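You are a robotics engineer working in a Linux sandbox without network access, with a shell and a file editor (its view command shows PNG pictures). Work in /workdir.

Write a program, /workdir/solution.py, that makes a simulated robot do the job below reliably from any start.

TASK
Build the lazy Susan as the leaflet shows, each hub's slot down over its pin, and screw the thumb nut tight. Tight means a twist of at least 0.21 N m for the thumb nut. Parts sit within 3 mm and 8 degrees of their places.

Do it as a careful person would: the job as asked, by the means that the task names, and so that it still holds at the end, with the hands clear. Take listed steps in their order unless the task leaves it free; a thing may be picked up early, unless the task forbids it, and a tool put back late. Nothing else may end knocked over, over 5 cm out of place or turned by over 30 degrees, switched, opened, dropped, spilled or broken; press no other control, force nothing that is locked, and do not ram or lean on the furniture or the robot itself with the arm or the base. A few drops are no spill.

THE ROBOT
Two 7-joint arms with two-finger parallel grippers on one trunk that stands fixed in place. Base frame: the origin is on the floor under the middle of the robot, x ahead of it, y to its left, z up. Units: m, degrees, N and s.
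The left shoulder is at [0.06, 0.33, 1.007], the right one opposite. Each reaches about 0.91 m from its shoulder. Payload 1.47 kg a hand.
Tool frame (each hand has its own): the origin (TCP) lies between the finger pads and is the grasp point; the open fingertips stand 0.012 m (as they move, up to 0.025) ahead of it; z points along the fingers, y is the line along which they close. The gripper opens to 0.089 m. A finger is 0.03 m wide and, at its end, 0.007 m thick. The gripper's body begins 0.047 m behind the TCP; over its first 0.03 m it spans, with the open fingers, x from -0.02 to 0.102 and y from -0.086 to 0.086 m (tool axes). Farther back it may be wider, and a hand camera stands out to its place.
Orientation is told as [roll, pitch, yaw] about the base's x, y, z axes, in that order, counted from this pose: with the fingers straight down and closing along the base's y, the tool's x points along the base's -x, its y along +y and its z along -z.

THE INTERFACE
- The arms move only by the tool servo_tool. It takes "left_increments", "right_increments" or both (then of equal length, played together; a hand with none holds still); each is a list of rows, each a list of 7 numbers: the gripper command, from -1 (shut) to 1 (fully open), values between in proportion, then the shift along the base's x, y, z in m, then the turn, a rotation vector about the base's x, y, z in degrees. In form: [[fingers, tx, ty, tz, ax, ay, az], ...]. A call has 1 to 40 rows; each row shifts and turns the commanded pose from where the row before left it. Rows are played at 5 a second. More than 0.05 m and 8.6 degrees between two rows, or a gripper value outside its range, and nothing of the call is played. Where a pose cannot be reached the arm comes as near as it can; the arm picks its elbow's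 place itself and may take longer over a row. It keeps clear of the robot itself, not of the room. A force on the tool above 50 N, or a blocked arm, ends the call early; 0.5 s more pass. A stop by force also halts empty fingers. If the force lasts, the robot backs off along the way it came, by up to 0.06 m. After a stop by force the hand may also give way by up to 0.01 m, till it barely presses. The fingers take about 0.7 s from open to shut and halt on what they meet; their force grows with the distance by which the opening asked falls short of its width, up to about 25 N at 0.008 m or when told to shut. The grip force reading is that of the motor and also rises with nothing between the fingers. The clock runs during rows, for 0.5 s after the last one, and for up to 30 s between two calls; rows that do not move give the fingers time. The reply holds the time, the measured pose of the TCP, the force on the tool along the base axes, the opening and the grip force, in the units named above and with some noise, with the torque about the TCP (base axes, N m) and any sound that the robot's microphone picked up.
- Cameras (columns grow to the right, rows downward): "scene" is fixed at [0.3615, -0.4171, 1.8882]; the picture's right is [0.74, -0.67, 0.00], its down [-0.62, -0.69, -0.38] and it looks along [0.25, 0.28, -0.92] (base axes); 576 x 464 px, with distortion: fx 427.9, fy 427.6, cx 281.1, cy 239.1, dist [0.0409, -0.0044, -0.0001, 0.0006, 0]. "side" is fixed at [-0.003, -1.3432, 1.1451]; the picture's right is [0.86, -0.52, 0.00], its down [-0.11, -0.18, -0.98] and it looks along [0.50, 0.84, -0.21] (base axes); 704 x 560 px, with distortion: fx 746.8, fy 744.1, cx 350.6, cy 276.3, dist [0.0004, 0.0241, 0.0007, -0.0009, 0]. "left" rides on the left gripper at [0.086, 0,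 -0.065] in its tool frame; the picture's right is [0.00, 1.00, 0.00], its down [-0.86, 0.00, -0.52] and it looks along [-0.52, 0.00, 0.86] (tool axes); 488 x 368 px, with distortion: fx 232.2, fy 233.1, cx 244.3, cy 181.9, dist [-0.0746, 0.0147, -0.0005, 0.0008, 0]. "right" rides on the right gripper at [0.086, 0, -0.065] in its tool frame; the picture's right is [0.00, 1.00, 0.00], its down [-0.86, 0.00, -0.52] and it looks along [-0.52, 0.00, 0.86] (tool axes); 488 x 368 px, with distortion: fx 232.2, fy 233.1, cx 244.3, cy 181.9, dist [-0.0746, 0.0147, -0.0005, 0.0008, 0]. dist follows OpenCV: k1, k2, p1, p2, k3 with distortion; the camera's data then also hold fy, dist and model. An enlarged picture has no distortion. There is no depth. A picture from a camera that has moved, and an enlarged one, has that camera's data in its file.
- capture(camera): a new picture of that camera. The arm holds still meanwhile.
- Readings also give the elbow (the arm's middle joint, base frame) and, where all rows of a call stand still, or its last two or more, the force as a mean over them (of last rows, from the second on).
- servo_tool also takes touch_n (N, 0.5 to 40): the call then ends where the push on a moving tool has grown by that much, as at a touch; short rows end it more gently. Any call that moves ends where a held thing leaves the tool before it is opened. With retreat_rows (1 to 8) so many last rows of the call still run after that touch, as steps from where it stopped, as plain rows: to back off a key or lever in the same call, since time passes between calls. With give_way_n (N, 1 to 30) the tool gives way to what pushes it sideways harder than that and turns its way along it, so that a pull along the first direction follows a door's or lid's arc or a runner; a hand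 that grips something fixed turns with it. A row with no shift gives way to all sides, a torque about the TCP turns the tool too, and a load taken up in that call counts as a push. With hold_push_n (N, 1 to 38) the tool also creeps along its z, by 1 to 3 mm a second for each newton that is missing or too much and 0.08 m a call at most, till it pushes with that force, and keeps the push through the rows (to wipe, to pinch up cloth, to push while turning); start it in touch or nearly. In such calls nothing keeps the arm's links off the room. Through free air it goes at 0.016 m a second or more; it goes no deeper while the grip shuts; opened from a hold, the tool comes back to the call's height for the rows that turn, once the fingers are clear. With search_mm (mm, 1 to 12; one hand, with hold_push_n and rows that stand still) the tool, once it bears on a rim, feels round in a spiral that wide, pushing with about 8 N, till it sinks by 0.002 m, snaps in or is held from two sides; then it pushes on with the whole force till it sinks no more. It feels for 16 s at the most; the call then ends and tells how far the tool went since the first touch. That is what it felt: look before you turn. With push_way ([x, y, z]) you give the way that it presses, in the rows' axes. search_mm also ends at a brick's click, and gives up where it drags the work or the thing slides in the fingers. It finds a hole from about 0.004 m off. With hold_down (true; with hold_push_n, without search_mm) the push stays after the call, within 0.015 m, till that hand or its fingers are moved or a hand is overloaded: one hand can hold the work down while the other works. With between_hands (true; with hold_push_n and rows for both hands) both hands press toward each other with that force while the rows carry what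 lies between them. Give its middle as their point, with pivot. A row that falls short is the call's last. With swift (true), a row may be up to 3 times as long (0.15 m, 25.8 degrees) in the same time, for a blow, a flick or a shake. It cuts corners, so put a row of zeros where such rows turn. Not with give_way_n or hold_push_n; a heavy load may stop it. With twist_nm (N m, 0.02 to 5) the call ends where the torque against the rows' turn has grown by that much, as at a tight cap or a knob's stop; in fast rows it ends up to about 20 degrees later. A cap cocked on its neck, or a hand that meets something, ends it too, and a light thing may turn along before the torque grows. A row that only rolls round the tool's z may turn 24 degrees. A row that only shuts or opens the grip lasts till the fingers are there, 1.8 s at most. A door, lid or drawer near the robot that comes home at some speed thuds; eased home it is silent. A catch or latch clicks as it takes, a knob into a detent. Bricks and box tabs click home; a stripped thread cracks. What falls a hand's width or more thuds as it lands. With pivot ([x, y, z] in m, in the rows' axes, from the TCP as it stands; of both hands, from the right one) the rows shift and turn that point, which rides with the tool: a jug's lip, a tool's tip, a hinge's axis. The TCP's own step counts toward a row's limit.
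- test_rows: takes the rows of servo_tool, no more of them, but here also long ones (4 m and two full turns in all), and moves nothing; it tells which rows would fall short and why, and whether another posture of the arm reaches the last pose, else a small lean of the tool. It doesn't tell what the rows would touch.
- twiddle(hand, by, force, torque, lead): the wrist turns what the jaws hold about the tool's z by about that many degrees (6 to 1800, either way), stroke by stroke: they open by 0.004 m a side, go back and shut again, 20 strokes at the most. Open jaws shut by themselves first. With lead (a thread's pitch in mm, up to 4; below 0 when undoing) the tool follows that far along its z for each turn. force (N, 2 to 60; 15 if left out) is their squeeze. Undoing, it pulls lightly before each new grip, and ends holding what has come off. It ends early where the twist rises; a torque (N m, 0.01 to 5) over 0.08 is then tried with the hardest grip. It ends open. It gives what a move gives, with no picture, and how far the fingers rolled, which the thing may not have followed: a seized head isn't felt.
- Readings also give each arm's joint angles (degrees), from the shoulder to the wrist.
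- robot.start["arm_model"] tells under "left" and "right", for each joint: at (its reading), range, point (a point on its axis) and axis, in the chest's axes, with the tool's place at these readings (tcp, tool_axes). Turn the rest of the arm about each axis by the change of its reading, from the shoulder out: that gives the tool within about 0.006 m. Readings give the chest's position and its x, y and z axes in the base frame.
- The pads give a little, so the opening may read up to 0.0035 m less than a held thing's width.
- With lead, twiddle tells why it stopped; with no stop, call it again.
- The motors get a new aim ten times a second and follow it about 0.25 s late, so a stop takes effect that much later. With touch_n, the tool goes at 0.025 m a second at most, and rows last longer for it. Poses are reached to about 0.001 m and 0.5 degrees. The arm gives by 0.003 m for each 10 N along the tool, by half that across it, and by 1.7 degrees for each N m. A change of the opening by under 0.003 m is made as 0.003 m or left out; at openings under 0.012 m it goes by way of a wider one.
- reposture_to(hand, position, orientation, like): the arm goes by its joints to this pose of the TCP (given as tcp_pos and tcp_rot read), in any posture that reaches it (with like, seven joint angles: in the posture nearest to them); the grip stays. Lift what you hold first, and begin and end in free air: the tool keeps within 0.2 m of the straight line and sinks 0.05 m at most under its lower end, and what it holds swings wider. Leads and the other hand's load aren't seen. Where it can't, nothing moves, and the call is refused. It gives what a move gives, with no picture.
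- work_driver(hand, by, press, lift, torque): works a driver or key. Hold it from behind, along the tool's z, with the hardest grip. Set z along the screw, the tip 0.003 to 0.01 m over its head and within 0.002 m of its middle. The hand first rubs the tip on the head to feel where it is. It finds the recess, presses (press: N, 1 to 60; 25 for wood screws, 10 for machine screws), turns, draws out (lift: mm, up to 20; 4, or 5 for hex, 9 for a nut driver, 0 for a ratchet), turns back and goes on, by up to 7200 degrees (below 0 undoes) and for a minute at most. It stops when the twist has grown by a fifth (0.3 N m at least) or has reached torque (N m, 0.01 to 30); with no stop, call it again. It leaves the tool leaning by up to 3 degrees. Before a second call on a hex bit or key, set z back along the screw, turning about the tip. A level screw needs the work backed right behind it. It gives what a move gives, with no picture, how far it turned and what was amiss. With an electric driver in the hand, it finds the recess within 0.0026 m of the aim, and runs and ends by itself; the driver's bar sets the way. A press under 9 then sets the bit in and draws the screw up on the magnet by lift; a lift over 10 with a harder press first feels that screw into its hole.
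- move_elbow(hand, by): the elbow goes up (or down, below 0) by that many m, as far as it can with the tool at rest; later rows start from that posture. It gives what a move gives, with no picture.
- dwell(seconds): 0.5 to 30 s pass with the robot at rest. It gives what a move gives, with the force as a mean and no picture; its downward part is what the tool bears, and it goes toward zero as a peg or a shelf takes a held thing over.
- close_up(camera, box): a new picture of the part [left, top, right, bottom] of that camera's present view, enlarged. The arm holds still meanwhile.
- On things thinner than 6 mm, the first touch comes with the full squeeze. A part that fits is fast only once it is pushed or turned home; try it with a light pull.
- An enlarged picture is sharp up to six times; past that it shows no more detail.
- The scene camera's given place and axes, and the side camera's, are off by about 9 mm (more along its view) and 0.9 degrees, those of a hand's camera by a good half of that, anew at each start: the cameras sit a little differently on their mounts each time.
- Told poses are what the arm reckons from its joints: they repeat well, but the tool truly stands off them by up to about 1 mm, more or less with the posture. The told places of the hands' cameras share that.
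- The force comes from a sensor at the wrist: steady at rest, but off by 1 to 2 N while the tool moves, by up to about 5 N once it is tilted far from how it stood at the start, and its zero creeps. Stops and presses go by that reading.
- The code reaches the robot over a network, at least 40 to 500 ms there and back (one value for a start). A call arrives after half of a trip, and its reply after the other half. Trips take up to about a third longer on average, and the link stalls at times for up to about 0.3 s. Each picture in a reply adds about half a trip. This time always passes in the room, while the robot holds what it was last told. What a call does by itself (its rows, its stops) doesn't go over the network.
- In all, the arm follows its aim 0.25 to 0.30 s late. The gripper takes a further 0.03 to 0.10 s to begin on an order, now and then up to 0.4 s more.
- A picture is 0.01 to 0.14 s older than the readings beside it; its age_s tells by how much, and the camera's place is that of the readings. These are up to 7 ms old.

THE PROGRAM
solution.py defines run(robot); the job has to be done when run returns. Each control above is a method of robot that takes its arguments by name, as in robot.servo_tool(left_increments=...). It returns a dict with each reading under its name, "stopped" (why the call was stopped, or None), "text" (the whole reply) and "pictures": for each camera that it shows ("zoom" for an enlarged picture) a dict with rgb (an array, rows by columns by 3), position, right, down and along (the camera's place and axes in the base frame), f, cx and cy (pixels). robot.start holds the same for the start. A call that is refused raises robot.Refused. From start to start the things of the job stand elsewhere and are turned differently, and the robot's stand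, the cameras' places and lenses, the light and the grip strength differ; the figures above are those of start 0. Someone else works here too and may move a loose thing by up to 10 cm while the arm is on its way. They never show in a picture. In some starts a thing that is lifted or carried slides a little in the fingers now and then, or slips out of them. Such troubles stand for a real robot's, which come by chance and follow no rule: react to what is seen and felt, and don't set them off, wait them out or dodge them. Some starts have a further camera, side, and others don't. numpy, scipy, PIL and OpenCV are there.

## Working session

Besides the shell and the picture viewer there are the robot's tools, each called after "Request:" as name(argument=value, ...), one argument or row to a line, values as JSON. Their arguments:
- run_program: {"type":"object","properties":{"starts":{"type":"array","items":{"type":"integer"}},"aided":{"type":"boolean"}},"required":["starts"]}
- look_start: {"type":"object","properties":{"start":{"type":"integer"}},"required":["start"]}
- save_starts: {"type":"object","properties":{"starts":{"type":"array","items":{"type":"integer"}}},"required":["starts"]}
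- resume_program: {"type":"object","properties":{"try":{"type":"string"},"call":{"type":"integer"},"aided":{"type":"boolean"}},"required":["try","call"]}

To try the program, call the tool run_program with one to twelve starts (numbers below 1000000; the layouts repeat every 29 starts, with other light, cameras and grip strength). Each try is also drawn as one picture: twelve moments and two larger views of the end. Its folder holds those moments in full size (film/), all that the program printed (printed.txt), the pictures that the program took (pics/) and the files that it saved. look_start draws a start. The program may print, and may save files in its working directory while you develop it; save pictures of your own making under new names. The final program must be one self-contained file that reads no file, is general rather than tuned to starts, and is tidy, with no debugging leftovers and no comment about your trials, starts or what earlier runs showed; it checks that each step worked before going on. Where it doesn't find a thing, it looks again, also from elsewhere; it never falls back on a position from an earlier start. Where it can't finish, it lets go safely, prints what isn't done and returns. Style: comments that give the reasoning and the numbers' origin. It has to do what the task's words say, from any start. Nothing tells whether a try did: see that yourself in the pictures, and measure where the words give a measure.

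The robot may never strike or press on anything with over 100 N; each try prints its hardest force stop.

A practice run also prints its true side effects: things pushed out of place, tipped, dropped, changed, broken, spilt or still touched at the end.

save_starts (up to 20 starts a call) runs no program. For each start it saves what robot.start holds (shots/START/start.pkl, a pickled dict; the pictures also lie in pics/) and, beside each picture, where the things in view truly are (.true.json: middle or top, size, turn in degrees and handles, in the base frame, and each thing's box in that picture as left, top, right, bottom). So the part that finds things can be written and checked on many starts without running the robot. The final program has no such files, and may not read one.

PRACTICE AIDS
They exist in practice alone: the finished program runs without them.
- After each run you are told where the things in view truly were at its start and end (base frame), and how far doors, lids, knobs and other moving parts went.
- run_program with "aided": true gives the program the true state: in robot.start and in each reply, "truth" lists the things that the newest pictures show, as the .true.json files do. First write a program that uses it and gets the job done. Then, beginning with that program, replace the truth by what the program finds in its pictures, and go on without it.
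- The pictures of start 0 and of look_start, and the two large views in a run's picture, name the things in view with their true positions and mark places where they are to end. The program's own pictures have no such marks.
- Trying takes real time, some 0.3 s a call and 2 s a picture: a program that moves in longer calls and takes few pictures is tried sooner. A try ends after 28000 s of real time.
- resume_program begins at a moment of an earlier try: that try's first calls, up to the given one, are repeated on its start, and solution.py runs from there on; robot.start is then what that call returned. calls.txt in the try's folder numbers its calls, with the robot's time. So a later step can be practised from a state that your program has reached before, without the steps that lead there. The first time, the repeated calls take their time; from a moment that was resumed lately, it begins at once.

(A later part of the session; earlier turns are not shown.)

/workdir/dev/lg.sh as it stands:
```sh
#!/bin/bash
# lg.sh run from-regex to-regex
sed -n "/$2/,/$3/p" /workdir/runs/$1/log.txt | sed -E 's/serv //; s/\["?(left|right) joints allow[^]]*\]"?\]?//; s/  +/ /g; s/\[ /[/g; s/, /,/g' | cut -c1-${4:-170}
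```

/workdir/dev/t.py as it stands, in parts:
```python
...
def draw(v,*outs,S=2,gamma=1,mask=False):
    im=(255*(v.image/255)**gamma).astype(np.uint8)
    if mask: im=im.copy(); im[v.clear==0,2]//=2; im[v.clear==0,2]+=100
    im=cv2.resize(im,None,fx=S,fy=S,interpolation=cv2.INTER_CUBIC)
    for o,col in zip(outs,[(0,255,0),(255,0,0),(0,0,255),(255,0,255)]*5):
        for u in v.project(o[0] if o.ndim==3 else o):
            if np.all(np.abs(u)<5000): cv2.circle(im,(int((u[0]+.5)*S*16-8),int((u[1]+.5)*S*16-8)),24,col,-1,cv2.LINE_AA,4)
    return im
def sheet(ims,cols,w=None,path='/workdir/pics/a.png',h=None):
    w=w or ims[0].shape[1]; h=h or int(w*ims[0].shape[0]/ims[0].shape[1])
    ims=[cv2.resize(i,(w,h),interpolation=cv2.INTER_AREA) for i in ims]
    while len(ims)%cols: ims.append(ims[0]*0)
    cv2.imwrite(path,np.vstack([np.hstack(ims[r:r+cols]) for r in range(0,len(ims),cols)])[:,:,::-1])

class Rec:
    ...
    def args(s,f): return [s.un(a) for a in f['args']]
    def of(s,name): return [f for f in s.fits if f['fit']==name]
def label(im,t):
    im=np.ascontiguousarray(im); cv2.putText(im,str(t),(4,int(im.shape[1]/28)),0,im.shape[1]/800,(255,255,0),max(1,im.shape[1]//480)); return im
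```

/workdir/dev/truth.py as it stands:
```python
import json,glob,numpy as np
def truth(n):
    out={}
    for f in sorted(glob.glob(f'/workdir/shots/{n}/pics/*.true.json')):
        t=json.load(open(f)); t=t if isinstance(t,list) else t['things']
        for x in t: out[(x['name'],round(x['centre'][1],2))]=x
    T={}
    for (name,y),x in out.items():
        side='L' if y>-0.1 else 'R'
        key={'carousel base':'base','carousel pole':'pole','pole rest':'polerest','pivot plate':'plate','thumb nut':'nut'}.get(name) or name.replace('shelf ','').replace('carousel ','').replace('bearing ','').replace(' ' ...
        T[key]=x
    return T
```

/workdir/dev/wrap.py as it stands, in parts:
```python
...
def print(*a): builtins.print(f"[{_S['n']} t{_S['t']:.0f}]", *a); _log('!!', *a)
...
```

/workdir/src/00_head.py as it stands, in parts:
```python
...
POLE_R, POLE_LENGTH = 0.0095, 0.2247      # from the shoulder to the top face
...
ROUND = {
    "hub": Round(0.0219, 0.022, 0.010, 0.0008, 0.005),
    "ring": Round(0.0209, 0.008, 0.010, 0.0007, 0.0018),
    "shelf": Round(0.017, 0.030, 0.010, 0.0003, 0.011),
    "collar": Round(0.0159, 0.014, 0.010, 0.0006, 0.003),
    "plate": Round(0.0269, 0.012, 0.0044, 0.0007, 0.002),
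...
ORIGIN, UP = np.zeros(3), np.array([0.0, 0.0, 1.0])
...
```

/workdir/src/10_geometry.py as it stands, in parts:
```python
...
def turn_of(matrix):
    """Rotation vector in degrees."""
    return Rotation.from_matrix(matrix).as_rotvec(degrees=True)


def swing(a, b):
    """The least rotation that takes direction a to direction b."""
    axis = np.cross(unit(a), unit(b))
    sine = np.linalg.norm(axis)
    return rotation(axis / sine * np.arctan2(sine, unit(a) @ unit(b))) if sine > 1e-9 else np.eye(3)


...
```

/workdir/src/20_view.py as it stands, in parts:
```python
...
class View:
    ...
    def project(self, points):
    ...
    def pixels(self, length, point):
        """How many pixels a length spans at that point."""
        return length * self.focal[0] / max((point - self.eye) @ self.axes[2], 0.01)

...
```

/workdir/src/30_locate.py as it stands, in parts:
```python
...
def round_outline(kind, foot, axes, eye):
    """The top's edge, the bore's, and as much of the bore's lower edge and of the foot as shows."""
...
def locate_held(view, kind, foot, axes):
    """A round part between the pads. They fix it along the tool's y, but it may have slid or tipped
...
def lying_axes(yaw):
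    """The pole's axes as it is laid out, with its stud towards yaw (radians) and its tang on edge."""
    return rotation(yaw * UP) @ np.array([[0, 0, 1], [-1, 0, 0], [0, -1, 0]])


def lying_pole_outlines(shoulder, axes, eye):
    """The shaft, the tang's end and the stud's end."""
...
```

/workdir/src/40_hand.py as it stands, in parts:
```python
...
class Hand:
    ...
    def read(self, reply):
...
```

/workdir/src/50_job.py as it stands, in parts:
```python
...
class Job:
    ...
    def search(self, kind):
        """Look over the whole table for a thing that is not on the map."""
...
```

```bash
cd /workdir && cat > dev/q3.py <<'E'
exec(open('/workdir/dev/t.py').read())
ims=[]
for run in sys.argv[1:]:
    R=Rec(run)
    for f in R.of('locate_held'):
        v,kind,foot,axes=R.args(f)
        T=[t for t in R.pics[v.n]['truth'] if kind in t['name']]
        t=min(T,key=lambda t:np.linalg.norm(t['centre']-foot)) if T else None
        ft,ax,sh=locate_held(v,kind,foot,axes)
        mid=ft+ax[:,2]*ROUND[kind].height/2
        print(run,v.n,kind,'tip',(v.tool_axes.T@turn_of(swing(UP,ax[:,2]))).round(1),'true tilt',t and t['tilt'],'err',t and ((mid-t['centre'])*1e3).round(1),'moved',(v.tool_axes.T@(ft-foot)*1e3).round(1),round(sh,2))
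        if len(ims)<16 and (run=='032_start6' or len(ims)<16 and f is R.of('locate_held')[0] or f is R.of('locate_held')[1]): ims.append(label(draw(v,round_outline(kind,ft,ax,v.eye),S=1),f'{run[4:]} {v.n}'))
sheet(ims,4,w=440)
E
python3 dev/q3.py 032_start6 032_start8 032_start13
```

```text
032_start6 102 hub tip [0.1 0.7 0.1] true tilt 0 err [ 0.   0.4 -1.2] moved [0.4 0.4 0.3] 0.89
032_start6 121 ring tip [0.2 3.1 0.3] true tilt 0 err [ 0.1  0.  -0.5] moved [0.  0.2 0.4] 0.98
032_start6 142 shelf tip [-0.   0.9 -0.1] true tilt 0 err [ 0.5 -0.2  1.1] moved [ 0.9  0.2 -0.1] 0.92
032_start6 164 collar tip [-0.1  1.  -0.2] true tilt 0 err [ 0.3 -0.1  0.5] moved [ 0.9 -0.   0.4] 0.98
032_start6 224 hub tip [-0.1  0.8 -0.1] true tilt 0 err [ 0.3 -0.6  0.2] moved [0.3 0.3 0.4] 0.84
032_start6 244 ring tip [ 0.  10.4  0.1] true tilt 0 err [ 0.5  0.2 -1.2] moved [-0.   1.4  1.4] 0.79
032_start6 266 shelf tip [-0.1  0.6 -0.1] true tilt 0 err [0.6 0.4 1.1] moved [ 1.4  0.8 -0.2] 0.99
032_start6 287 collar tip [-0.1  1.1 -0.1] true tilt 0 err [0.7 0.5 0.7] moved [0.3 0.2 0.7] 0.95
032_start6 311 plate tip [0.1 1.3 0.2] true tilt 0 err [ 0.8 -0.1 -1. ] moved [-0.4  0.3  1.6] 0.94
032_start6 329 nut tip [-0.3  0.6 -0.5] true tilt 1 err [-0.9 -1.   4.7] moved [ 1.6  0.4 -2. ] 0.96
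032_start6 349 nut tip [-0.1  1.  -0.2] true tilt 1 err [-0.1 -1.   4.6] moved [ 2.2  0.5 -2.2] 0.98
032_start8 103 hub tip [0.  0.5 0.1] true tilt 0 err [ 0.5  1.  -0.6] moved [-0.3 -0.5  0.5] 0.82
032_start8 124 ring tip [-0.2 11.2 -0.2] true tilt 0 err [ 0.1 -0.1 -0.3] moved [0.5 0.3 1. ] 0.77
032_start8 133 ring tip [-0.1 15.3 -0.1] true tilt 0 err [ 0.7 -0.5 -0.3] moved [ 0.2 -0.   0.3] 0.69
032_start8 141 ring tip [ 0.1 12.1  0.1] true tilt 0 err [ 0.2 -0.4 -0.3] moved [-0.6 -0.4  0.1] 0.77
032_start8 156 ring tip [0.1 1.7 0.2] true tilt 0 err [ 0.6 -0.1  0.9] moved [ 0.7 -0.1  0.1] 0.98
032_start8 172 ring tip [0.1 9.5 0.1] true tilt 0 err [ 1.2  0.4 -0.4] moved [-0.1  0.3  0.1] 0.8
032_start8 188 ring tip [-0.1 11.3 -0.2] true tilt 0 err [ 0.6 -0.2 -0.5] moved [0.1 0.4 0.8] 0.74
032_start8 203 ring tip [ 0.2 10.8  0.3] true tilt 1 err [ 0.1  0.  -0. ] moved [0.5 0.3 1. ] 0.75
032_start8 218 ring tip [-0.1  3.  -0.1] true tilt 0 err [ 0.6 -0.1  0.5] moved [1.  0.1 0.3] 0.96
032_start13 105 hub tip [ 0.1 12.8  0.1] true tilt 0 err [ 2.9 -1.6 -1.9] moved [1.5 0.6 4.9] 0.82
032_start13 114 hub tip [ 0.1 19.3  0. ] true tilt 0 err [ 3.1 -1.6 -1.6] moved [ 1.4 -0.7  1.6] 0.72
032_start13 122 hub tip [ 0.2 17.7  0.1] true tilt 0 err [ 3.4 -1.4 -1.3] moved [-0.7  0.2 -0.2] 0.79
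032_start13 145 hub tip [-0.  -0.1 -0.1] true tilt 0 err [ 1.4  0.  -0.6] moved [ 0.2 -0.4  0.8] 0.88
032_start13 167 ring tip [ 0.1 10.1  0.2] true tilt 0 err [ 1.2 -0.1 -0.3] moved [0.3 0.1 1.1] 0.87
032_start13 176 ring tip [ 0.1 13.8  0.2] true tilt 2 err [ 0.9  0.2 -0.7] moved [ 0.2 -0.4  0.6] 0.67
032_start13 185 ring tip [0.1 3.2 0.2] true tilt 2 err [0.6 0.2 0.6] moved [-0.2 -0.2 -0.8] 0.99
032_start13 200 ring tip [-0.   1.4 -0.1] true tilt 0 err [1.  0.4 0.4] moved [ 0.1 -0.7  0.2] 0.98
032_start13 215 ring tip [-0.3  2.6 -0.4] true tilt 1 err [ 0.2 -0.2  0.3] moved [ 0.4 -0.   0.1] 0.98
032_start13 230 ring tip [0.1 3.4 0.2] true tilt 3 err [0.2 0.3 0.3] moved [-3.8  0.2  1.5] 0.98
032_start13 245 ring tip [-0.   1.3 -0. ] true tilt 0 err [ 0.2 -0.   0.8] moved [ 0.3 -0.2  0.2] 0.99
```

View /workdir/pics/a.png

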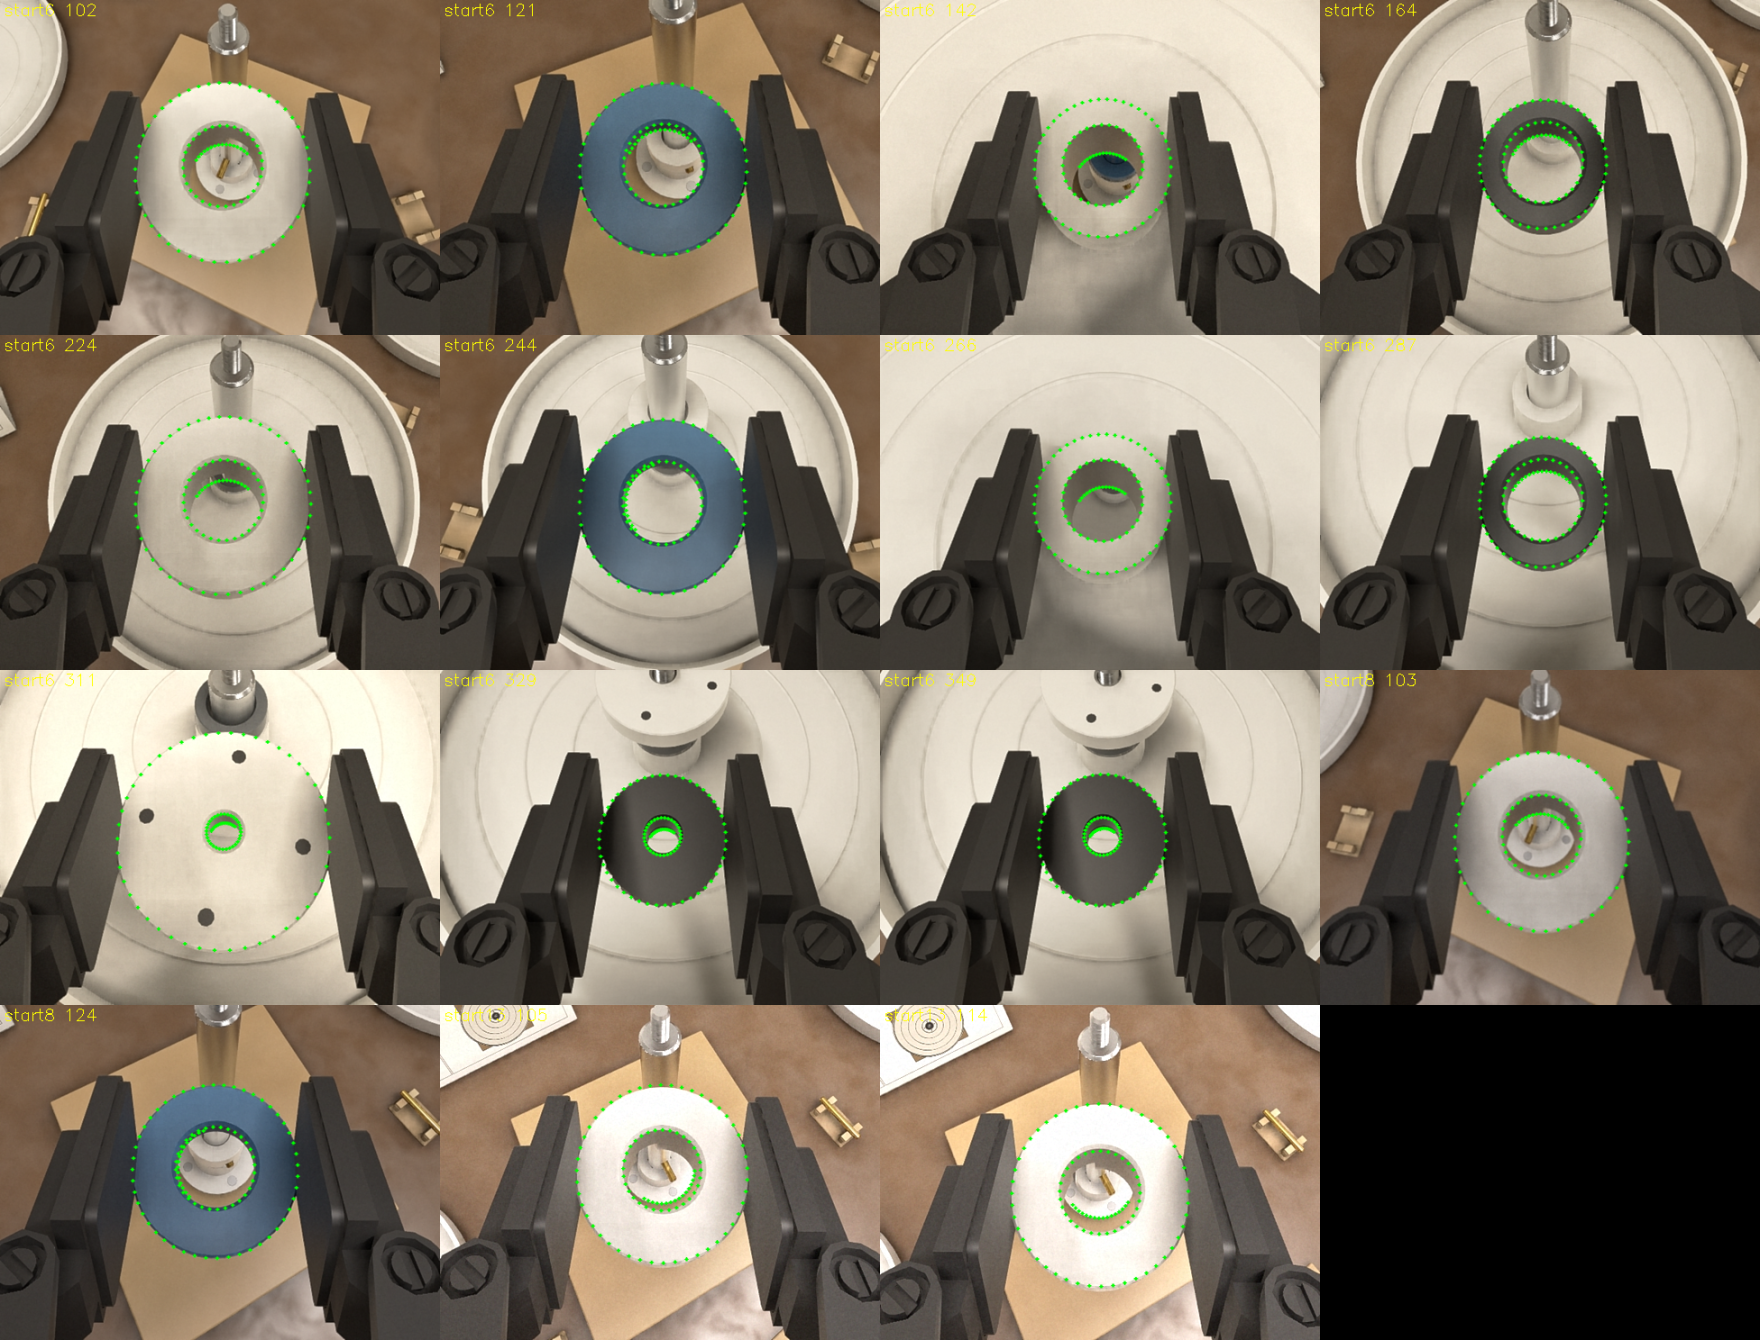

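```bash
cd /workdir && dev/lg.sh 032_start6 "== fit the pivot" "== xx" 150 | grep -v "^ ~ map" | sed -E 's/\[-?[0-9]+ -?[0-9]+ -?[0-9]+ [0-9]+ -?[0-9]+ -?[0-9]+ -?[0-9]+\]//' > /tmp/x; sed -n 9,75p /tmp/x; echo ...; tail -22 /tmp/x
```

```text
 ~ locate_lying V304 plate -> ([0.5733 0.3933 0.74 ] 1.000)
305 t558 l 3 [0.5626 0.3925 0.7828] az7 F [0.3,-1.0,-2.1] M 0.13 o 0.0691  
306 t560 l 7 [0.5632 0.3913 0.766 ] az7 F [0.4,-0.6,-2.2] M 0.09 o 0.0691  touch 
307 t562 l 3 [0.5632 0.3914 0.7663] az7 F [0.3,-0.7,-2.1] M 0.11 o 0.0527  
308 t564 l 6 [0.5633 0.3915 0.8106] az7 F [0.3,-0.6,-2.5] M 0.08 o 0.0527  
309 t566 l 3 [0.5637 0.3917 0.8406] az7 F [0.4,-0.8,-2.6] M 0.11 o 0.0527  
310 t569 l 15 [0.6672 -0.0528 1.0683] az-32 F [0.9,0.9,-3.2] M -0.14 o 0.0527  
311 zoom l collar[0.736,-0.096,0.978]y-44t0 shelf[0.736,-0.096,0.956]y-63t0
 ~ locate_held V311 plate -> ([0.6769 -0.0592 1.041 ] R[-0.1 -1.3 -39.4] 0.942)
312 zoom l collar[0.736,-0.096,0.978]y-44t0 shelf[0.736,-0.096,0.956]y-63t0
 ~ locate_pole_top V312 -> ([0.7365 -0.0969 1.0073] 0.947)
313 t571 l 4 [0.7271 -0.0909 1.0673] az-32 F [0.8,0.8,-2.9] M -0.14 o 0.0527  
314 t572 l 3 [0.7271 -0.0907 1.0615] az-32 F [1.0,0.9,-2.9] M -0.15 o 0.0527  
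315 t574 l 3 [0.7271 -0.0909 1.0602] az-32 F [0.9,0.9,-2.9] M -0.14 o 0.0527  
316 t577 l 13 [0.7269 -0.0907 1.0333] az-32 F [0.8,0.7,0.6] M -0.12 o 0.0527  touch 
317 t578 l 3 [0.7269 -0.0906 1.0305] az-32 F [0.9,0.8,-2.6] M -0.15 o 0.0688  
318 t580 l 4 [0.6759 -0.0584 1.0605] az-32 F [1.0,0.8,-2.9] M -0.14 o 0.0688  
== screw the thumb nut tight
319 t583 l 13 [0.5506 0.3201 0.8902] az-0 F [0.5,-0.7,-2.2] M 0.09 o 0.0688  
320 t585 r 5 [0.4708 -0.4955 0.8352] az-22 F [1.4,-0.8,1.6] M 0.02 o 0.0599  
322 t588 r 5 [0.5405 -0.5244 0.801 ] az-22 F [1.4,-0.8,1.9] M 0.03 o 0.0468  
323 zoom r nut[0.55,-0.529,0.747]y-82t0 rest[0.729,-0.274,0.748]y-60t0
 ~ locate_lying V323 nut -> ([0.5505 -0.5284 0.74 ] 0.613)
324 t589 r 3 [0.5382 -0.5231 0.7885] az-22 F [1.4,-1.0,1.9] M 0.05 o 0.0468  
325 t591 r 7 [0.539 -0.5237 0.7687] az-22 F [1.3,-0.9,1.9] M 0.05 o 0.0468  touch 
326 t593 r 3 [0.539 -0.5238 0.7687] az-22 F [1.4,-0.9,1.9] M 0.04 o 0.032  
327 t595 r 6 [0.5388 -0.5239 0.8139] az-22 F [1.3,-0.8,1.7] M 0.03 o 0.032  
328 t600 r 14 [0.7007 -0.1711 1.0705] az64 F [1.3,-0.3,-0.5] M 0.15 o 0.032  
329 zoom r plate[0.735,-0.096,1.013]y-133t0 collar[0.736,-0.096,0.978]y-44t0
 ~ locate_held V329 nut -> ([0.7062 -0.1609 1.0442] R[-0.3 -0.8 86.3] 0.964)
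330 zoom r plate[0.735,-0.096,1.013]y-133t0 collar[0.736,-0.096,0.978]y-44t0
 ~ locate_pole_top V330 -> ([0.7358 -0.096 1.0075] 0.809)
331 t602 r 4 [0.7311 -0.1058 1.0664] az64 F [1.3,-0.5,-0.6] M 0.17 o 0.032  
332 t603 r 3 [0.7308 -0.1067 1.0596] az64 F [1.4,-0.3,-0.3] M 0.16 o 0.032  
333 t605 r 14 [0.7305 -0.1069 1.0576] az64 F [1.2,-0.4,0.6] M 0.15 o 0.032  touch ['stopped in row 6 (right hand): the force 
334 t606 r 3 [0.7296 -0.1066 1.0788] az64 F [1.5,-0.5,-0.3] M 0.2 o 0.032  
!! screw the thumb nut tight: the nut does not meet the stud
335 t608 r 4 [0.7041 -0.1613 1.1075] az64 F [1.3,-0.5,-0.4] M 0.16 o 0.032  
336 t612 r 15 [0.5388 -0.5239 0.7984] az-22 F [1.4,-0.9,1.6] M 0.04 o 0.032  
337 t615 r 14 [0.5396 -0.5242 0.7697] az-22 F [1.6,-0.9,2.1] M 0.04 o 0.032  touch ['stopped in row 12 (right hand): the forc
338 t616 r 3 [0.5396 -0.5242 0.7697] az-22 F [1.5,-0.6,1.9] M 0.0 o 0.0439  
339 t618 r 4 [0.5393 -0.524 0.8147] az-22 F [1.5,-1.0,1.7] M 0.04 o 0.0439  
340 t620 r 4 [0.4726 -0.4967 0.835 ] az-22 F [1.6,-0.9,1.9] M 0.02 o 0.0599  
342 t622 r 4 [0.5394 -0.5242 0.8016] az-22 F [1.3,-1.0,1.8] M 0.05 o 0.0468  
343 zoom r nut[0.55,-0.529,0.747]y-81t0 rest[0.729,-0.274,0.748]y-60t0
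 ~ locate_lying V343 nut -> ([0.5514 -0.5282 0.74 ] 0.747)
344 t623 r 3 [0.5396 -0.5227 0.7882] az-22 F [1.5,-1.0,2.0] M 0.05 o 0.0468  
345 t625 r 7 [0.5404 -0.5242 0.7688] az-22 F [1.3,-0.8,1.9] M 0.03 o 0.0468  touch 
346 t626 r 3 [0.5404 -0.5242 0.7688] az-22 F [1.3,-0.9,2.0] M 0.03 o 0.032  
347 t628 r 6 [0.5401 -0.5235 0.8132] az-22 F [1.4,-0.8,1.4] M 0.03 o 0.032  
348 t632 r 14 [0.6997 -0.1698 1.0718] az64 F [1.2,-0.3,-0.3] M 0.15 o 0.032  
349 zoom r plate[0.735,-0.096,1.013]y-133t0 collar[0.736,-0.096,0.978]y-44t0
 ~ locate_held V349 nut -> ([0.705 -0.1599 1.0461] R[0.1 -1.1 85.8] 0.976)
350 zoom r plate[0.735,-0.096,1.013]y-133t0 collar[0.736,-0.096,0.978]y-44t0
 ~ locate_pole_top V350 -> ([0.7354 -0.0963 1.0077] 0.765)
351 t634 r 4 [0.7309 -0.106 1.0657] az64 F [1.4,-0.5,-0.4] M 0.17 o 0.032  
352 t635 r 3 [0.7299 -0.106 1.0598] az64 F [1.3,-0.4,-0.4] M 0.17 o 0.032  
353 t636 r 3 [0.7308 -0.1059 1.0586] az64 F [1.5,-0.3,-0.6] M 0.17 o 0.032  
354 t638 r 13 [0.7308 -0.1065 1.0568] az64 F [1.3,-0.4,0.6] M 0.15 o 0.032  touch ['stopped in row 5 (right hand): the force 
355 t641 r 14 [0.7265 -0.0917 1.0549] az-25 F [1.5,-0.4,-4.1] M 0.04 o 0.032  
356 t644 r 3 [0.7267 -0.0918 1.0548] az-25 F [1.3,-0.8,1.7] M 0.02 o 0.0475  
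357 t646 r 4 [0.672 -0.0663 1.0864] az-26 F [1.5,-0.9,1.8] M 0.02 o 0.0475  
358 t650 r 13 [0.7105 -0.1404 1.0858] az59 F [1.5,-1.0,-0.3] M 0.25 o 0.0436  
359 t651 r 3 [0.7101 -0.1387 1.0549] az59 F [1.5,-1.0,0.0] M 0.25 o 0.0436  
360 t653 r 6 [0.7304 -0.1058 1.0558] az59 F [1.6,-1.0,-0.2] M 0.26 o 0.0436  
361 t654 r 1 [0.7303 -0.1057 1.0557] az59 F [1.6,-1.0,-0.2] M 0.25 o 0.0436  
362 t655 r 4 [0.7314 -0.1057 1.0546] az59 F [1.4,-1.0,-0.2] M 0.25 o 0.0436  
...
455 t877 r 3 [0.731 -0.1058 1.0489] az59 F [1.3,-1.4,-0.3] M 0.29 o 0.0317  
456 t881 r 15 [0.7267 -0.0942 1.0486] az-21 F [1.2,-2.0,1.9] M 0.16 o 0.0311  
457 t882 r 1 [0.7267 -0.0942 1.0486] az-21 F [1.4,-1.6,2.0] M 0.15 o 0.0439  
458 t885 r 13 [0.7313 -0.1049 1.0487] az59 F [1.6,-1.0,-0.2] M 0.25 o 0.0439  
459 t887 r 3 [0.7312 -0.1049 1.0487] az59 F [1.4,-1.1,-0.3] M 0.24 o 0.0311  
460 t890 r 15 [0.7269 -0.0933 1.0486] az-21 F [1.6,-2.2,1.9] M 0.17 o 0.0311  
461 t892 r 1 [0.7269 -0.0932 1.0487] az-21 F [1.5,-1.9,2.0] M 0.17 o 0.0439  
462 t895 r 13 [0.7313 -0.1054 1.0484] az59 F [1.6,-0.9,-0.2] M 0.25 o 0.0439  
463 t896 r 3 [0.7312 -0.1053 1.0484] az59 F [1.4,-0.9,-0.3] M 0.25 o 0.0317  
464 t900 r 15 [0.7271 -0.0937 1.0487] az-21 F [1.4,-1.9,2.0] M 0.21 o 0.0317  
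465 t901 r 1 [0.727 -0.0937 1.0487] az-21 F [1.7,-1.8,1.8] M 0.15 o 0.0436  
466 t904 r 13 [0.7313 -0.1056 1.0478] az59 F [1.6,-1.1,-0.4] M 0.26 o 0.0436  
467 t906 r 3 [0.731 -0.1051 1.0479] az59 F [1.5,-1.3,-0.3] M 0.29 o 0.0311  
468 t908 r 6 [0.7293 -0.1039 1.0475] az46 F [2.2,-1.5,0.7] M 0.37 o 0.0308  
469 t909 r 6 [0.7276 -0.1019 1.0476] az33 F [2.9,-1.4,0.9] M 0.5 o 0.0308  
470 t911 r 6 [0.7272 -0.1 1.0481] az19 F [2.9,-1.4,1.3] M 0.64 o 0.0311  
471 t913 r 3 [0.7271 -0.0999 1.0481] az19 F [2.3,-1.2,1.6] M 0.26 o 0.0468  
472 t914 r 4 [0.6703 -0.1189 1.0774] az19 F [2.2,-1.1,1.6] M 0.24 o 0.0468  
!! The lazy Susan is built.
473 t916 r 7 [0.7005 -0.2945 1.093 ] az-0 F [1.9,-0.7,1.7] M 0.08 o 0.0468  
474 t919 r 10 [0.5502 -0.4396 0.8898] az0 F [1.8,-0.6,2.1] M 0.07 o 0.0468  
475 t923 repo r 0 [0.5503 -0.44 0.8905] az1 F [1.8,-1.0,1.9] M 0.1 o 0.0468  
```

```bash
cd /workdir && dev/lg.sh 032_start13 "== stand the pole" "locate_tang" 170 | sed -n 1,22p; echo; tail -14 runs/032_start13/log.txt | cut -c1-200; echo; dev/lg.sh 032_start11 "== check the right" "== check the left" 170; for s in 6 8 11 13; do grep -h "lying_pole\|calibrate_on" runs/032_start$s/log.txt | cut -c1-140| head -8; done
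```

```text
== stand the pole in the base
25 t55 l 13 [0.5485 0.3199 0.891 ] az-0 F [0.6,-0.6,0.1] M 0.07 o 0.0195 [14 14 -12 160 0 -53 3] 
26 t58 r 8 [0.5953 -0.2235 0.8801] az27 F [-0.7,-0.3,0.1] M -0.01 o 0.0 [-12 23 11 144 -32 -47 3] 
27 t60 r 7 [0.4777 -0.1229 0.8346] az27 F [-0.5,-0.5,-0.1] M 0.03 o 0.0 [10 29 17 160 3 -68 -9] 
 ~ map 28 hub(0.562,0.064;0.98) ring(0.560,0.166;0.95) pin(0.682,-0.259;0.87) pole(0.560,-0.141;0.74) pin(0.642,0.066;0.68) shelf(0.749,0.222;0.65)
!! stand the pole in the base: the pole is not where it was seen
29 t66 r 4 [0.4806 -0.1703 0.8356] az21 F [-0.5,-0.1,0.0] M -0.01 o 0.0 [7 28 15 163 3 -70 -8] 
 ~ map 30 hub(0.572,-0.320;0.99) hub(0.564,0.065;0.98) pin(0.684,-0.258;0.87) ring(0.560,0.165;0.84) pole(0.557,-0.120;0.72) pin(0.642,0.067;0.68)
31 zoom r pole[0.557,-0.118,0.759]y5t90 rest[0.558,-0.117,0.749]y-85t0
 ~ locate_lying_pole V31 -> ([0.5573 -0.1185 0.759 ] 95.218 [0.9833 0.7143 0.5909])
 ~ locate_lying_pole V31 -> ([0.5552 -0.1192 0.759 ] 274.073 [0.566 0.76 0.76 ])
32 t72 r 4 [0.4805 -0.1707 0.9149] az21 F [-0.4,-0.1,-0.3] M -0.01 o 0.034 [4 2 17 168 1 -50 -1] 
33 t76 repo r 0 [0.6185 -0.1148 0.9158] az-175 F [-0.2,0.4,0.6] M 0.03 o 0.034 [19 54 0 43 6 104 105] 
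34 t78 r 5 [0.5804 -0.1171 0.8225] az-177 F [0.4,0.2,0.2] M 0.02 o 0.034 [20 44 0 75 6 82 104] 
 ~ locate_lying_pole V35 -> ([0.5576 -0.1187 0.759 ] 275.383 [0.9474 0.9079 0.16 ])
36 t79 r 3 [0.5763 -0.1176 0.8038] az-174 F [0.2,0.5,0.6] M 0.03 o 0.034 [20 45 0 77 6 80 102] 
37 t82 r 9 [0.5645 -0.1179 0.7757] az-174 F [0.1,0.2,0.4] M 0.02 o 0.034 [19 45 2 82 5 74 103] touch 
38 t83 r 3 [0.5645 -0.1179 0.7757] az-174 F [0.1,0.2,0.6] M 0.02 o 0.0187 [19 45 2 82 5 74 103] 
39 t85 r 5 [0.5643 -0.118 0.8054] az-174 F [-0.1,0.5,-0.9] M 0.03 o 0.0187 [19 43 2 81 5 78 103] 
40 t87 r 7 [0.564 -0.1179 0.9756] az-174 F [0.3,0.6,-1.0] M 0.04 o 0.0187 [20 36 1 64 5 102 105] 
41 t90 r 13 [0.5643 -0.1177 0.9754] az-92 F [-0.2,0.4,-1.3] M 0.02 o 0.0187 [23 25 10 83 -22 86 39] 
42 t94 r 13 [0.5637 -0.1181 0.9759] az-10 F [-0.2,0.2,-1.5] M -0.01 o 0.0187 [11 3 16 118 -20 43 -40] 

240 t436 serv l 3 [0.5506 0.1701 0.7791] az-18 F [0.7, -0.9, -0.1] M 0.1 o 0.0565 [ 30  44 -12 146  -2 -69  10]  
241 t438 serv l 6 [0.5514 0.1702 0.766 ] az-18 F [0.5, -1.0, 0.1] M 0.12 o 0.0565 [ 31  47 -13 144  -2 -70  11] touch 
242 t440 serv l 3 [0.5514 0.1701 0.7661] az-18 F [0.5, -1.1, 0.0] M 0.13 o 0.0405 [ 31  47 -13 144  -2 -70  11]  
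243 t442 serv l 6 [0.551  0.1703 0.8111] az-18 F [0.7, -1.0, 0.0] M 0.11 o 0.0405 [ 31  36 -14 149  -3 -65  10]  
244 t445 serv l 11 [ 0.6674 -0.0402  1.0678] az-32 F [0.7, -0.8, -0.1] M 0.06 o 0.0405 [ 29  18   1 109  -9  -7   8]  
245 zoom l ring[0.677, -0.046, 1.045]y-137t0 base[0.736, -0.083, 0.761]y-94t0
  ~ locate_held V245 ring -> ([ 0.6773 -0.0461  1.0418] R[ -0.6  -1.2 -13.6] 0.988)
246 zoom l ring[0.677, -0.046, 1.046]y-137t0 base[0.736, -0.083, 0.761]y-94t0
  ~ locate_pole_top V246  -> ([ 0.7234 -0.09    1.007 ] 0.253)
!! fit the lower ring: the pole's top is not where it was seen
247 t448 serv l 12 [0.5512 0.1697 0.7955] az-18 F [0.7, -1.0, -0.1] M 0.1 o 0.0 [ 32  40 -15 147  -3 -66  11]  ['stopped in row 12 (left hand): the held thing left the tool; the commanded pose is now 
!! fit the lower ring: the ring slipped out of the fingers
!! Stopped: six attempts failed. Not done: fit the lower ring, fit the lower shelf, fit the lower collar, fit the upper pin, fit the upper hub, fit the upper ring, fit the upper shelf, fit the upper c
248 t451 serv l 7 [0.5504 0.3201 0.89  ] az-0 F [0.6, -0.8, 0.1] M 0.12 o 0.0 [ 26  15 -25 159  -2 -53   8]  

== check the right camera
11 t32 l 7 [0.5493 0.3208 0.8902] az-0 F [0.5,-0.6,0.8] M 0.09 o 0.0 [2 14 0 160 2 -53 -1] 
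12 t35 r 9 [0.7403 -0.1042 0.8228] az19 F [0.2,0.0,-0.4] M 0.01 o 0.05 [12 49 9 107 5 -36 -10] 
14 t37 r 4 [0.7494 -0.125 0.8916] az5 F [0.5,-0.2,0.1] M 0.03 o 0.0887 [31 41 -7 106 35 -28 -17] 
16 t39 r 6 [0.6997 -0.0977 0.8325] az30 F [0.2,0.0,-0.1] M 0.02 o 0.0197 [0 45 17 116 -16 -37 -7] 
 ~ calibrate_on_base (V13 V15 V17) -> ([0.0001 0.0037 -0.0071 -0.0003 -0.0011 -0.0055 0. ] [0.7973 -0.0847 0.7822] 8.777 0.123)
!! check the right camera: the base is not where it was seen
18 t44 r 9 [0.5199 -0.2601 0.8996] az9 F [0.4,-0.1,-0.2] M 0.0 o 0.0 [-3 1 12 164 0 -36 0] 
 ~ map 19 hub(0.657,-0.358;0.98) ring(0.562,-0.305;0.94) pin(0.667,-0.278;0.77) collar(0.561,-0.464;0.75) pole(0.578,-0.108;0.71) shelf(0.866,-0.366;0.99)
20 t50 r 7 [0.6549 -0.1407 0.8218] az18 F [0.4,0.0,0.2] M 0.02 o 0.0503 [7 41 13 128 5 -49 -11] 
22 t52 r 4 [0.6646 -0.1643 0.8923] az3 F [0.5,0.0,-0.2] M -0.01 o 0.0887 [19 29 8 128 33 -41 -18] 
24 t55 r 6 [0.6161 -0.1343 0.8322] az30 F [0.6,0.0,0.1] M 0.04 o 0.0197 [-2 36 15 136 -16 -49 -7] 
 ~ calibrate_on_base (V21 V23 V25) -> ([0.0003 0.0037 -0.0067 0.0001 -0.0052 -0.0054 -0.0004] [0.7175 -0.1242 0.7816] 4.245 0.911)
== check the left camera
  ~ calibrate_on_base (V13 V15 V17)  -> ([-0.0028  0.0034  0.0021  0.0069  0.0038 -0.0014 -0.0001] [ 0.7356 -0.0962  0.7824] -9.248 0.926)
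  ~ calibrate_on_base (V20 V22 V24)  -> ([ 0.0055  0.0047 -0.0091  0.0058 -0.0002 -0.0001  0.0008] [ 0.7358 -0.0972  0.782 ] -9.324 0.917)
  ~ locate_lying_pole V29  -> ([ 0.5528 -0.0991  0.759 ] 92.505 [0.9833 0.8219 0.3696])
  ~ locate_lying_pole V29  -> ([ 0.5537 -0.1211  0.759 ] 272.239 [1.     0.8947 0.898 ])
  ~ locate_lying_pole V33  -> ([ 0.5533 -0.1199  0.759 ] 272.202 [0.8814 0.9211 0.12  ])
  ~ calibrate_on_base (V13 V15 V17)  -> ([-0.0002 -0.0013  0.0005  0.0031 -0.0004  0.0023 -0.0003] [ 0.7365 -0.0938  0.7817] -3.389 0.917)
  ~ calibrate_on_base (V20 V22 V24)  -> ([ 0.001   0.0001 -0.0017 -0.0035 -0.0054 -0.0086  0.0009] [ 0.7364 -0.0946  0.7826] -3.537 0.917)
  ~ locate_lying_pole V29  -> ([ 0.5475 -0.0824  0.759 ] 93.072 [1.     0.6667 0.7568])
  ~ locate_lying_pole V29  -> ([ 0.5475 -0.083   0.759 ] 273.376 [0.9833 0.8421 0.8163])
  ~ locate_lying_pole V33  -> ([ 0.5482 -0.0838  0.759 ] 273.289 [0.8305 0.92   0.2   ])
  ~ calibrate_on_base (V13 V15 V17)  -> ([ 0.0001  0.0037 -0.0071 -0.0003 -0.0011 -0.0055  0.    ] [ 0.7973 -0.0847  0.7822] 8.777 0.123)
  ~ calibrate_on_base (V21 V23 V25)  -> ([ 0.0003  0.0037 -0.0067  0.0001 -0.0052 -0.0054 -0.0004] [ 0.7175 -0.1242  0.7816] 4.245 0.911)
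  ~ calibrate_on_base (V28 V30 V32)  -> ([ 0.0012  0.0001  0.0044 -0.0018  0.005   0.0109  0.0013] [ 0.7177 -0.1254  0.7825] 4.205 0.897)
  ~ locate_lying_pole V36  -> ([ 0.5738 -0.1219  0.759 ] 96.606 [1.     0.5405 0.7857])
  ~ locate_lying_pole V36  -> ([ 0.5739 -0.1226  0.759 ] 276.719 [0.9833 0.9342 0.9167])
  ~ locate_lying_pole V40  -> ([ 0.5737 -0.1218  0.759 ] 96.629 [0.9833 0.5067 0.7073])
  ~ locate_lying_pole V40  -> ([ 0.5714 -0.1225  0.759 ] 275.184 [0.5882 0.7895 0.8367])
  ~ locate_lying_pole V44  -> ([ 0.5738 -0.1217  0.759 ] 96.582 [0.9833 0.5    0.7179])
  ~ calibrate_on_base (V13 V15 V17)  -> ([-0.0024  0.0004  0.0075  0.0028 -0.009   0.0015 -0.0001] [ 0.7358 -0.0828  0.782 ] -3.686 0.934)
  ~ calibrate_on_base (V20 V22 V24)  -> ([-0.0006 -0.0009 -0.0004  0.0079 -0.0011 -0.0014  0.0004] [ 0.7364 -0.0826  0.7823] -3.737 0.796)
  ~ locate_lying_pole V31  -> ([ 0.5573 -0.1185  0.759 ] 95.218 [0.9833 0.7143 0.5909])
  ~ locate_lying_pole V31  -> ([ 0.5552 -0.1192  0.759 ] 274.073 [0.566 0.76  0.76 ])
  ~ locate_lying_pole V35  -> ([ 0.5576 -0.1187  0.759 ] 275.383 [0.9474 0.9079 0.16  ])
```

```bash
cd /workdir && cat > dev/q4.py <<'E'
exec(open('/workdir/dev/t.py').read())
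ims=[]
for s in (6,8,11,13):
    R=Rec(f'032_start{s}')
    fs=R.of('locate_lying_pole')[:2]
    for f in fs:
        v,mid,yaw,reach=R.args(f); m,y,sh=f['out']; ax=lying_axes(np.radians(y))
        outs=lying_pole_outlines(m-POLE_LENGTH/2*ax[:,2],ax,v.eye)
        print(s,round(y),sh,[round(v.search(o,0.0005,0.0005)[1],2) for o in outs],v.pixels(0.001,m))
    im=draw(v,*outs,S=2); c=v.project(m)*2
    ims.append(im[max(0,int(c[1])-190):][:380])
sheet(ims,2,w=976,h=380)
E
python3 dev/q4.py
```

```text
6 93 [0.9833 0.8219 0.3696] [np.float64(0.84), np.float64(0.51), np.float64(0.13)] 1.3397297774244175
6 272 [1.     0.8947 0.898 ] [np.float64(0.89), np.float64(0.55), np.float64(0.56)] 1.371226606422345
8 93 [1.     0.6667 0.7568] [np.float64(0.9), np.float64(0.48), np.float64(0.27)] 1.3875917972652623
8 273 [0.9833 0.8421 0.8163] [np.float64(0.91), np.float64(0.52), np.float64(0.59)] 1.3883625150785637
11 97 [1.     0.5405 0.7857] [np.float64(0.92), np.float64(0.4), np.float64(0.29)] 1.375723376596594
11 277 [0.9833 0.9342 0.9167] [np.float64(0.92), np.float64(0.55), np.float64(0.56)] 1.3761599188474771
13 95 [0.9833 0.7143 0.5909] [np.float64(0.91), np.float64(0.47), np.float64(0.24)] 1.3679045288774991
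13 274 [0.566 0.76  0.76 ] [np.float64(0.7), np.float64(0.51), np.float64(0.55)] 1.3750433210090516
```

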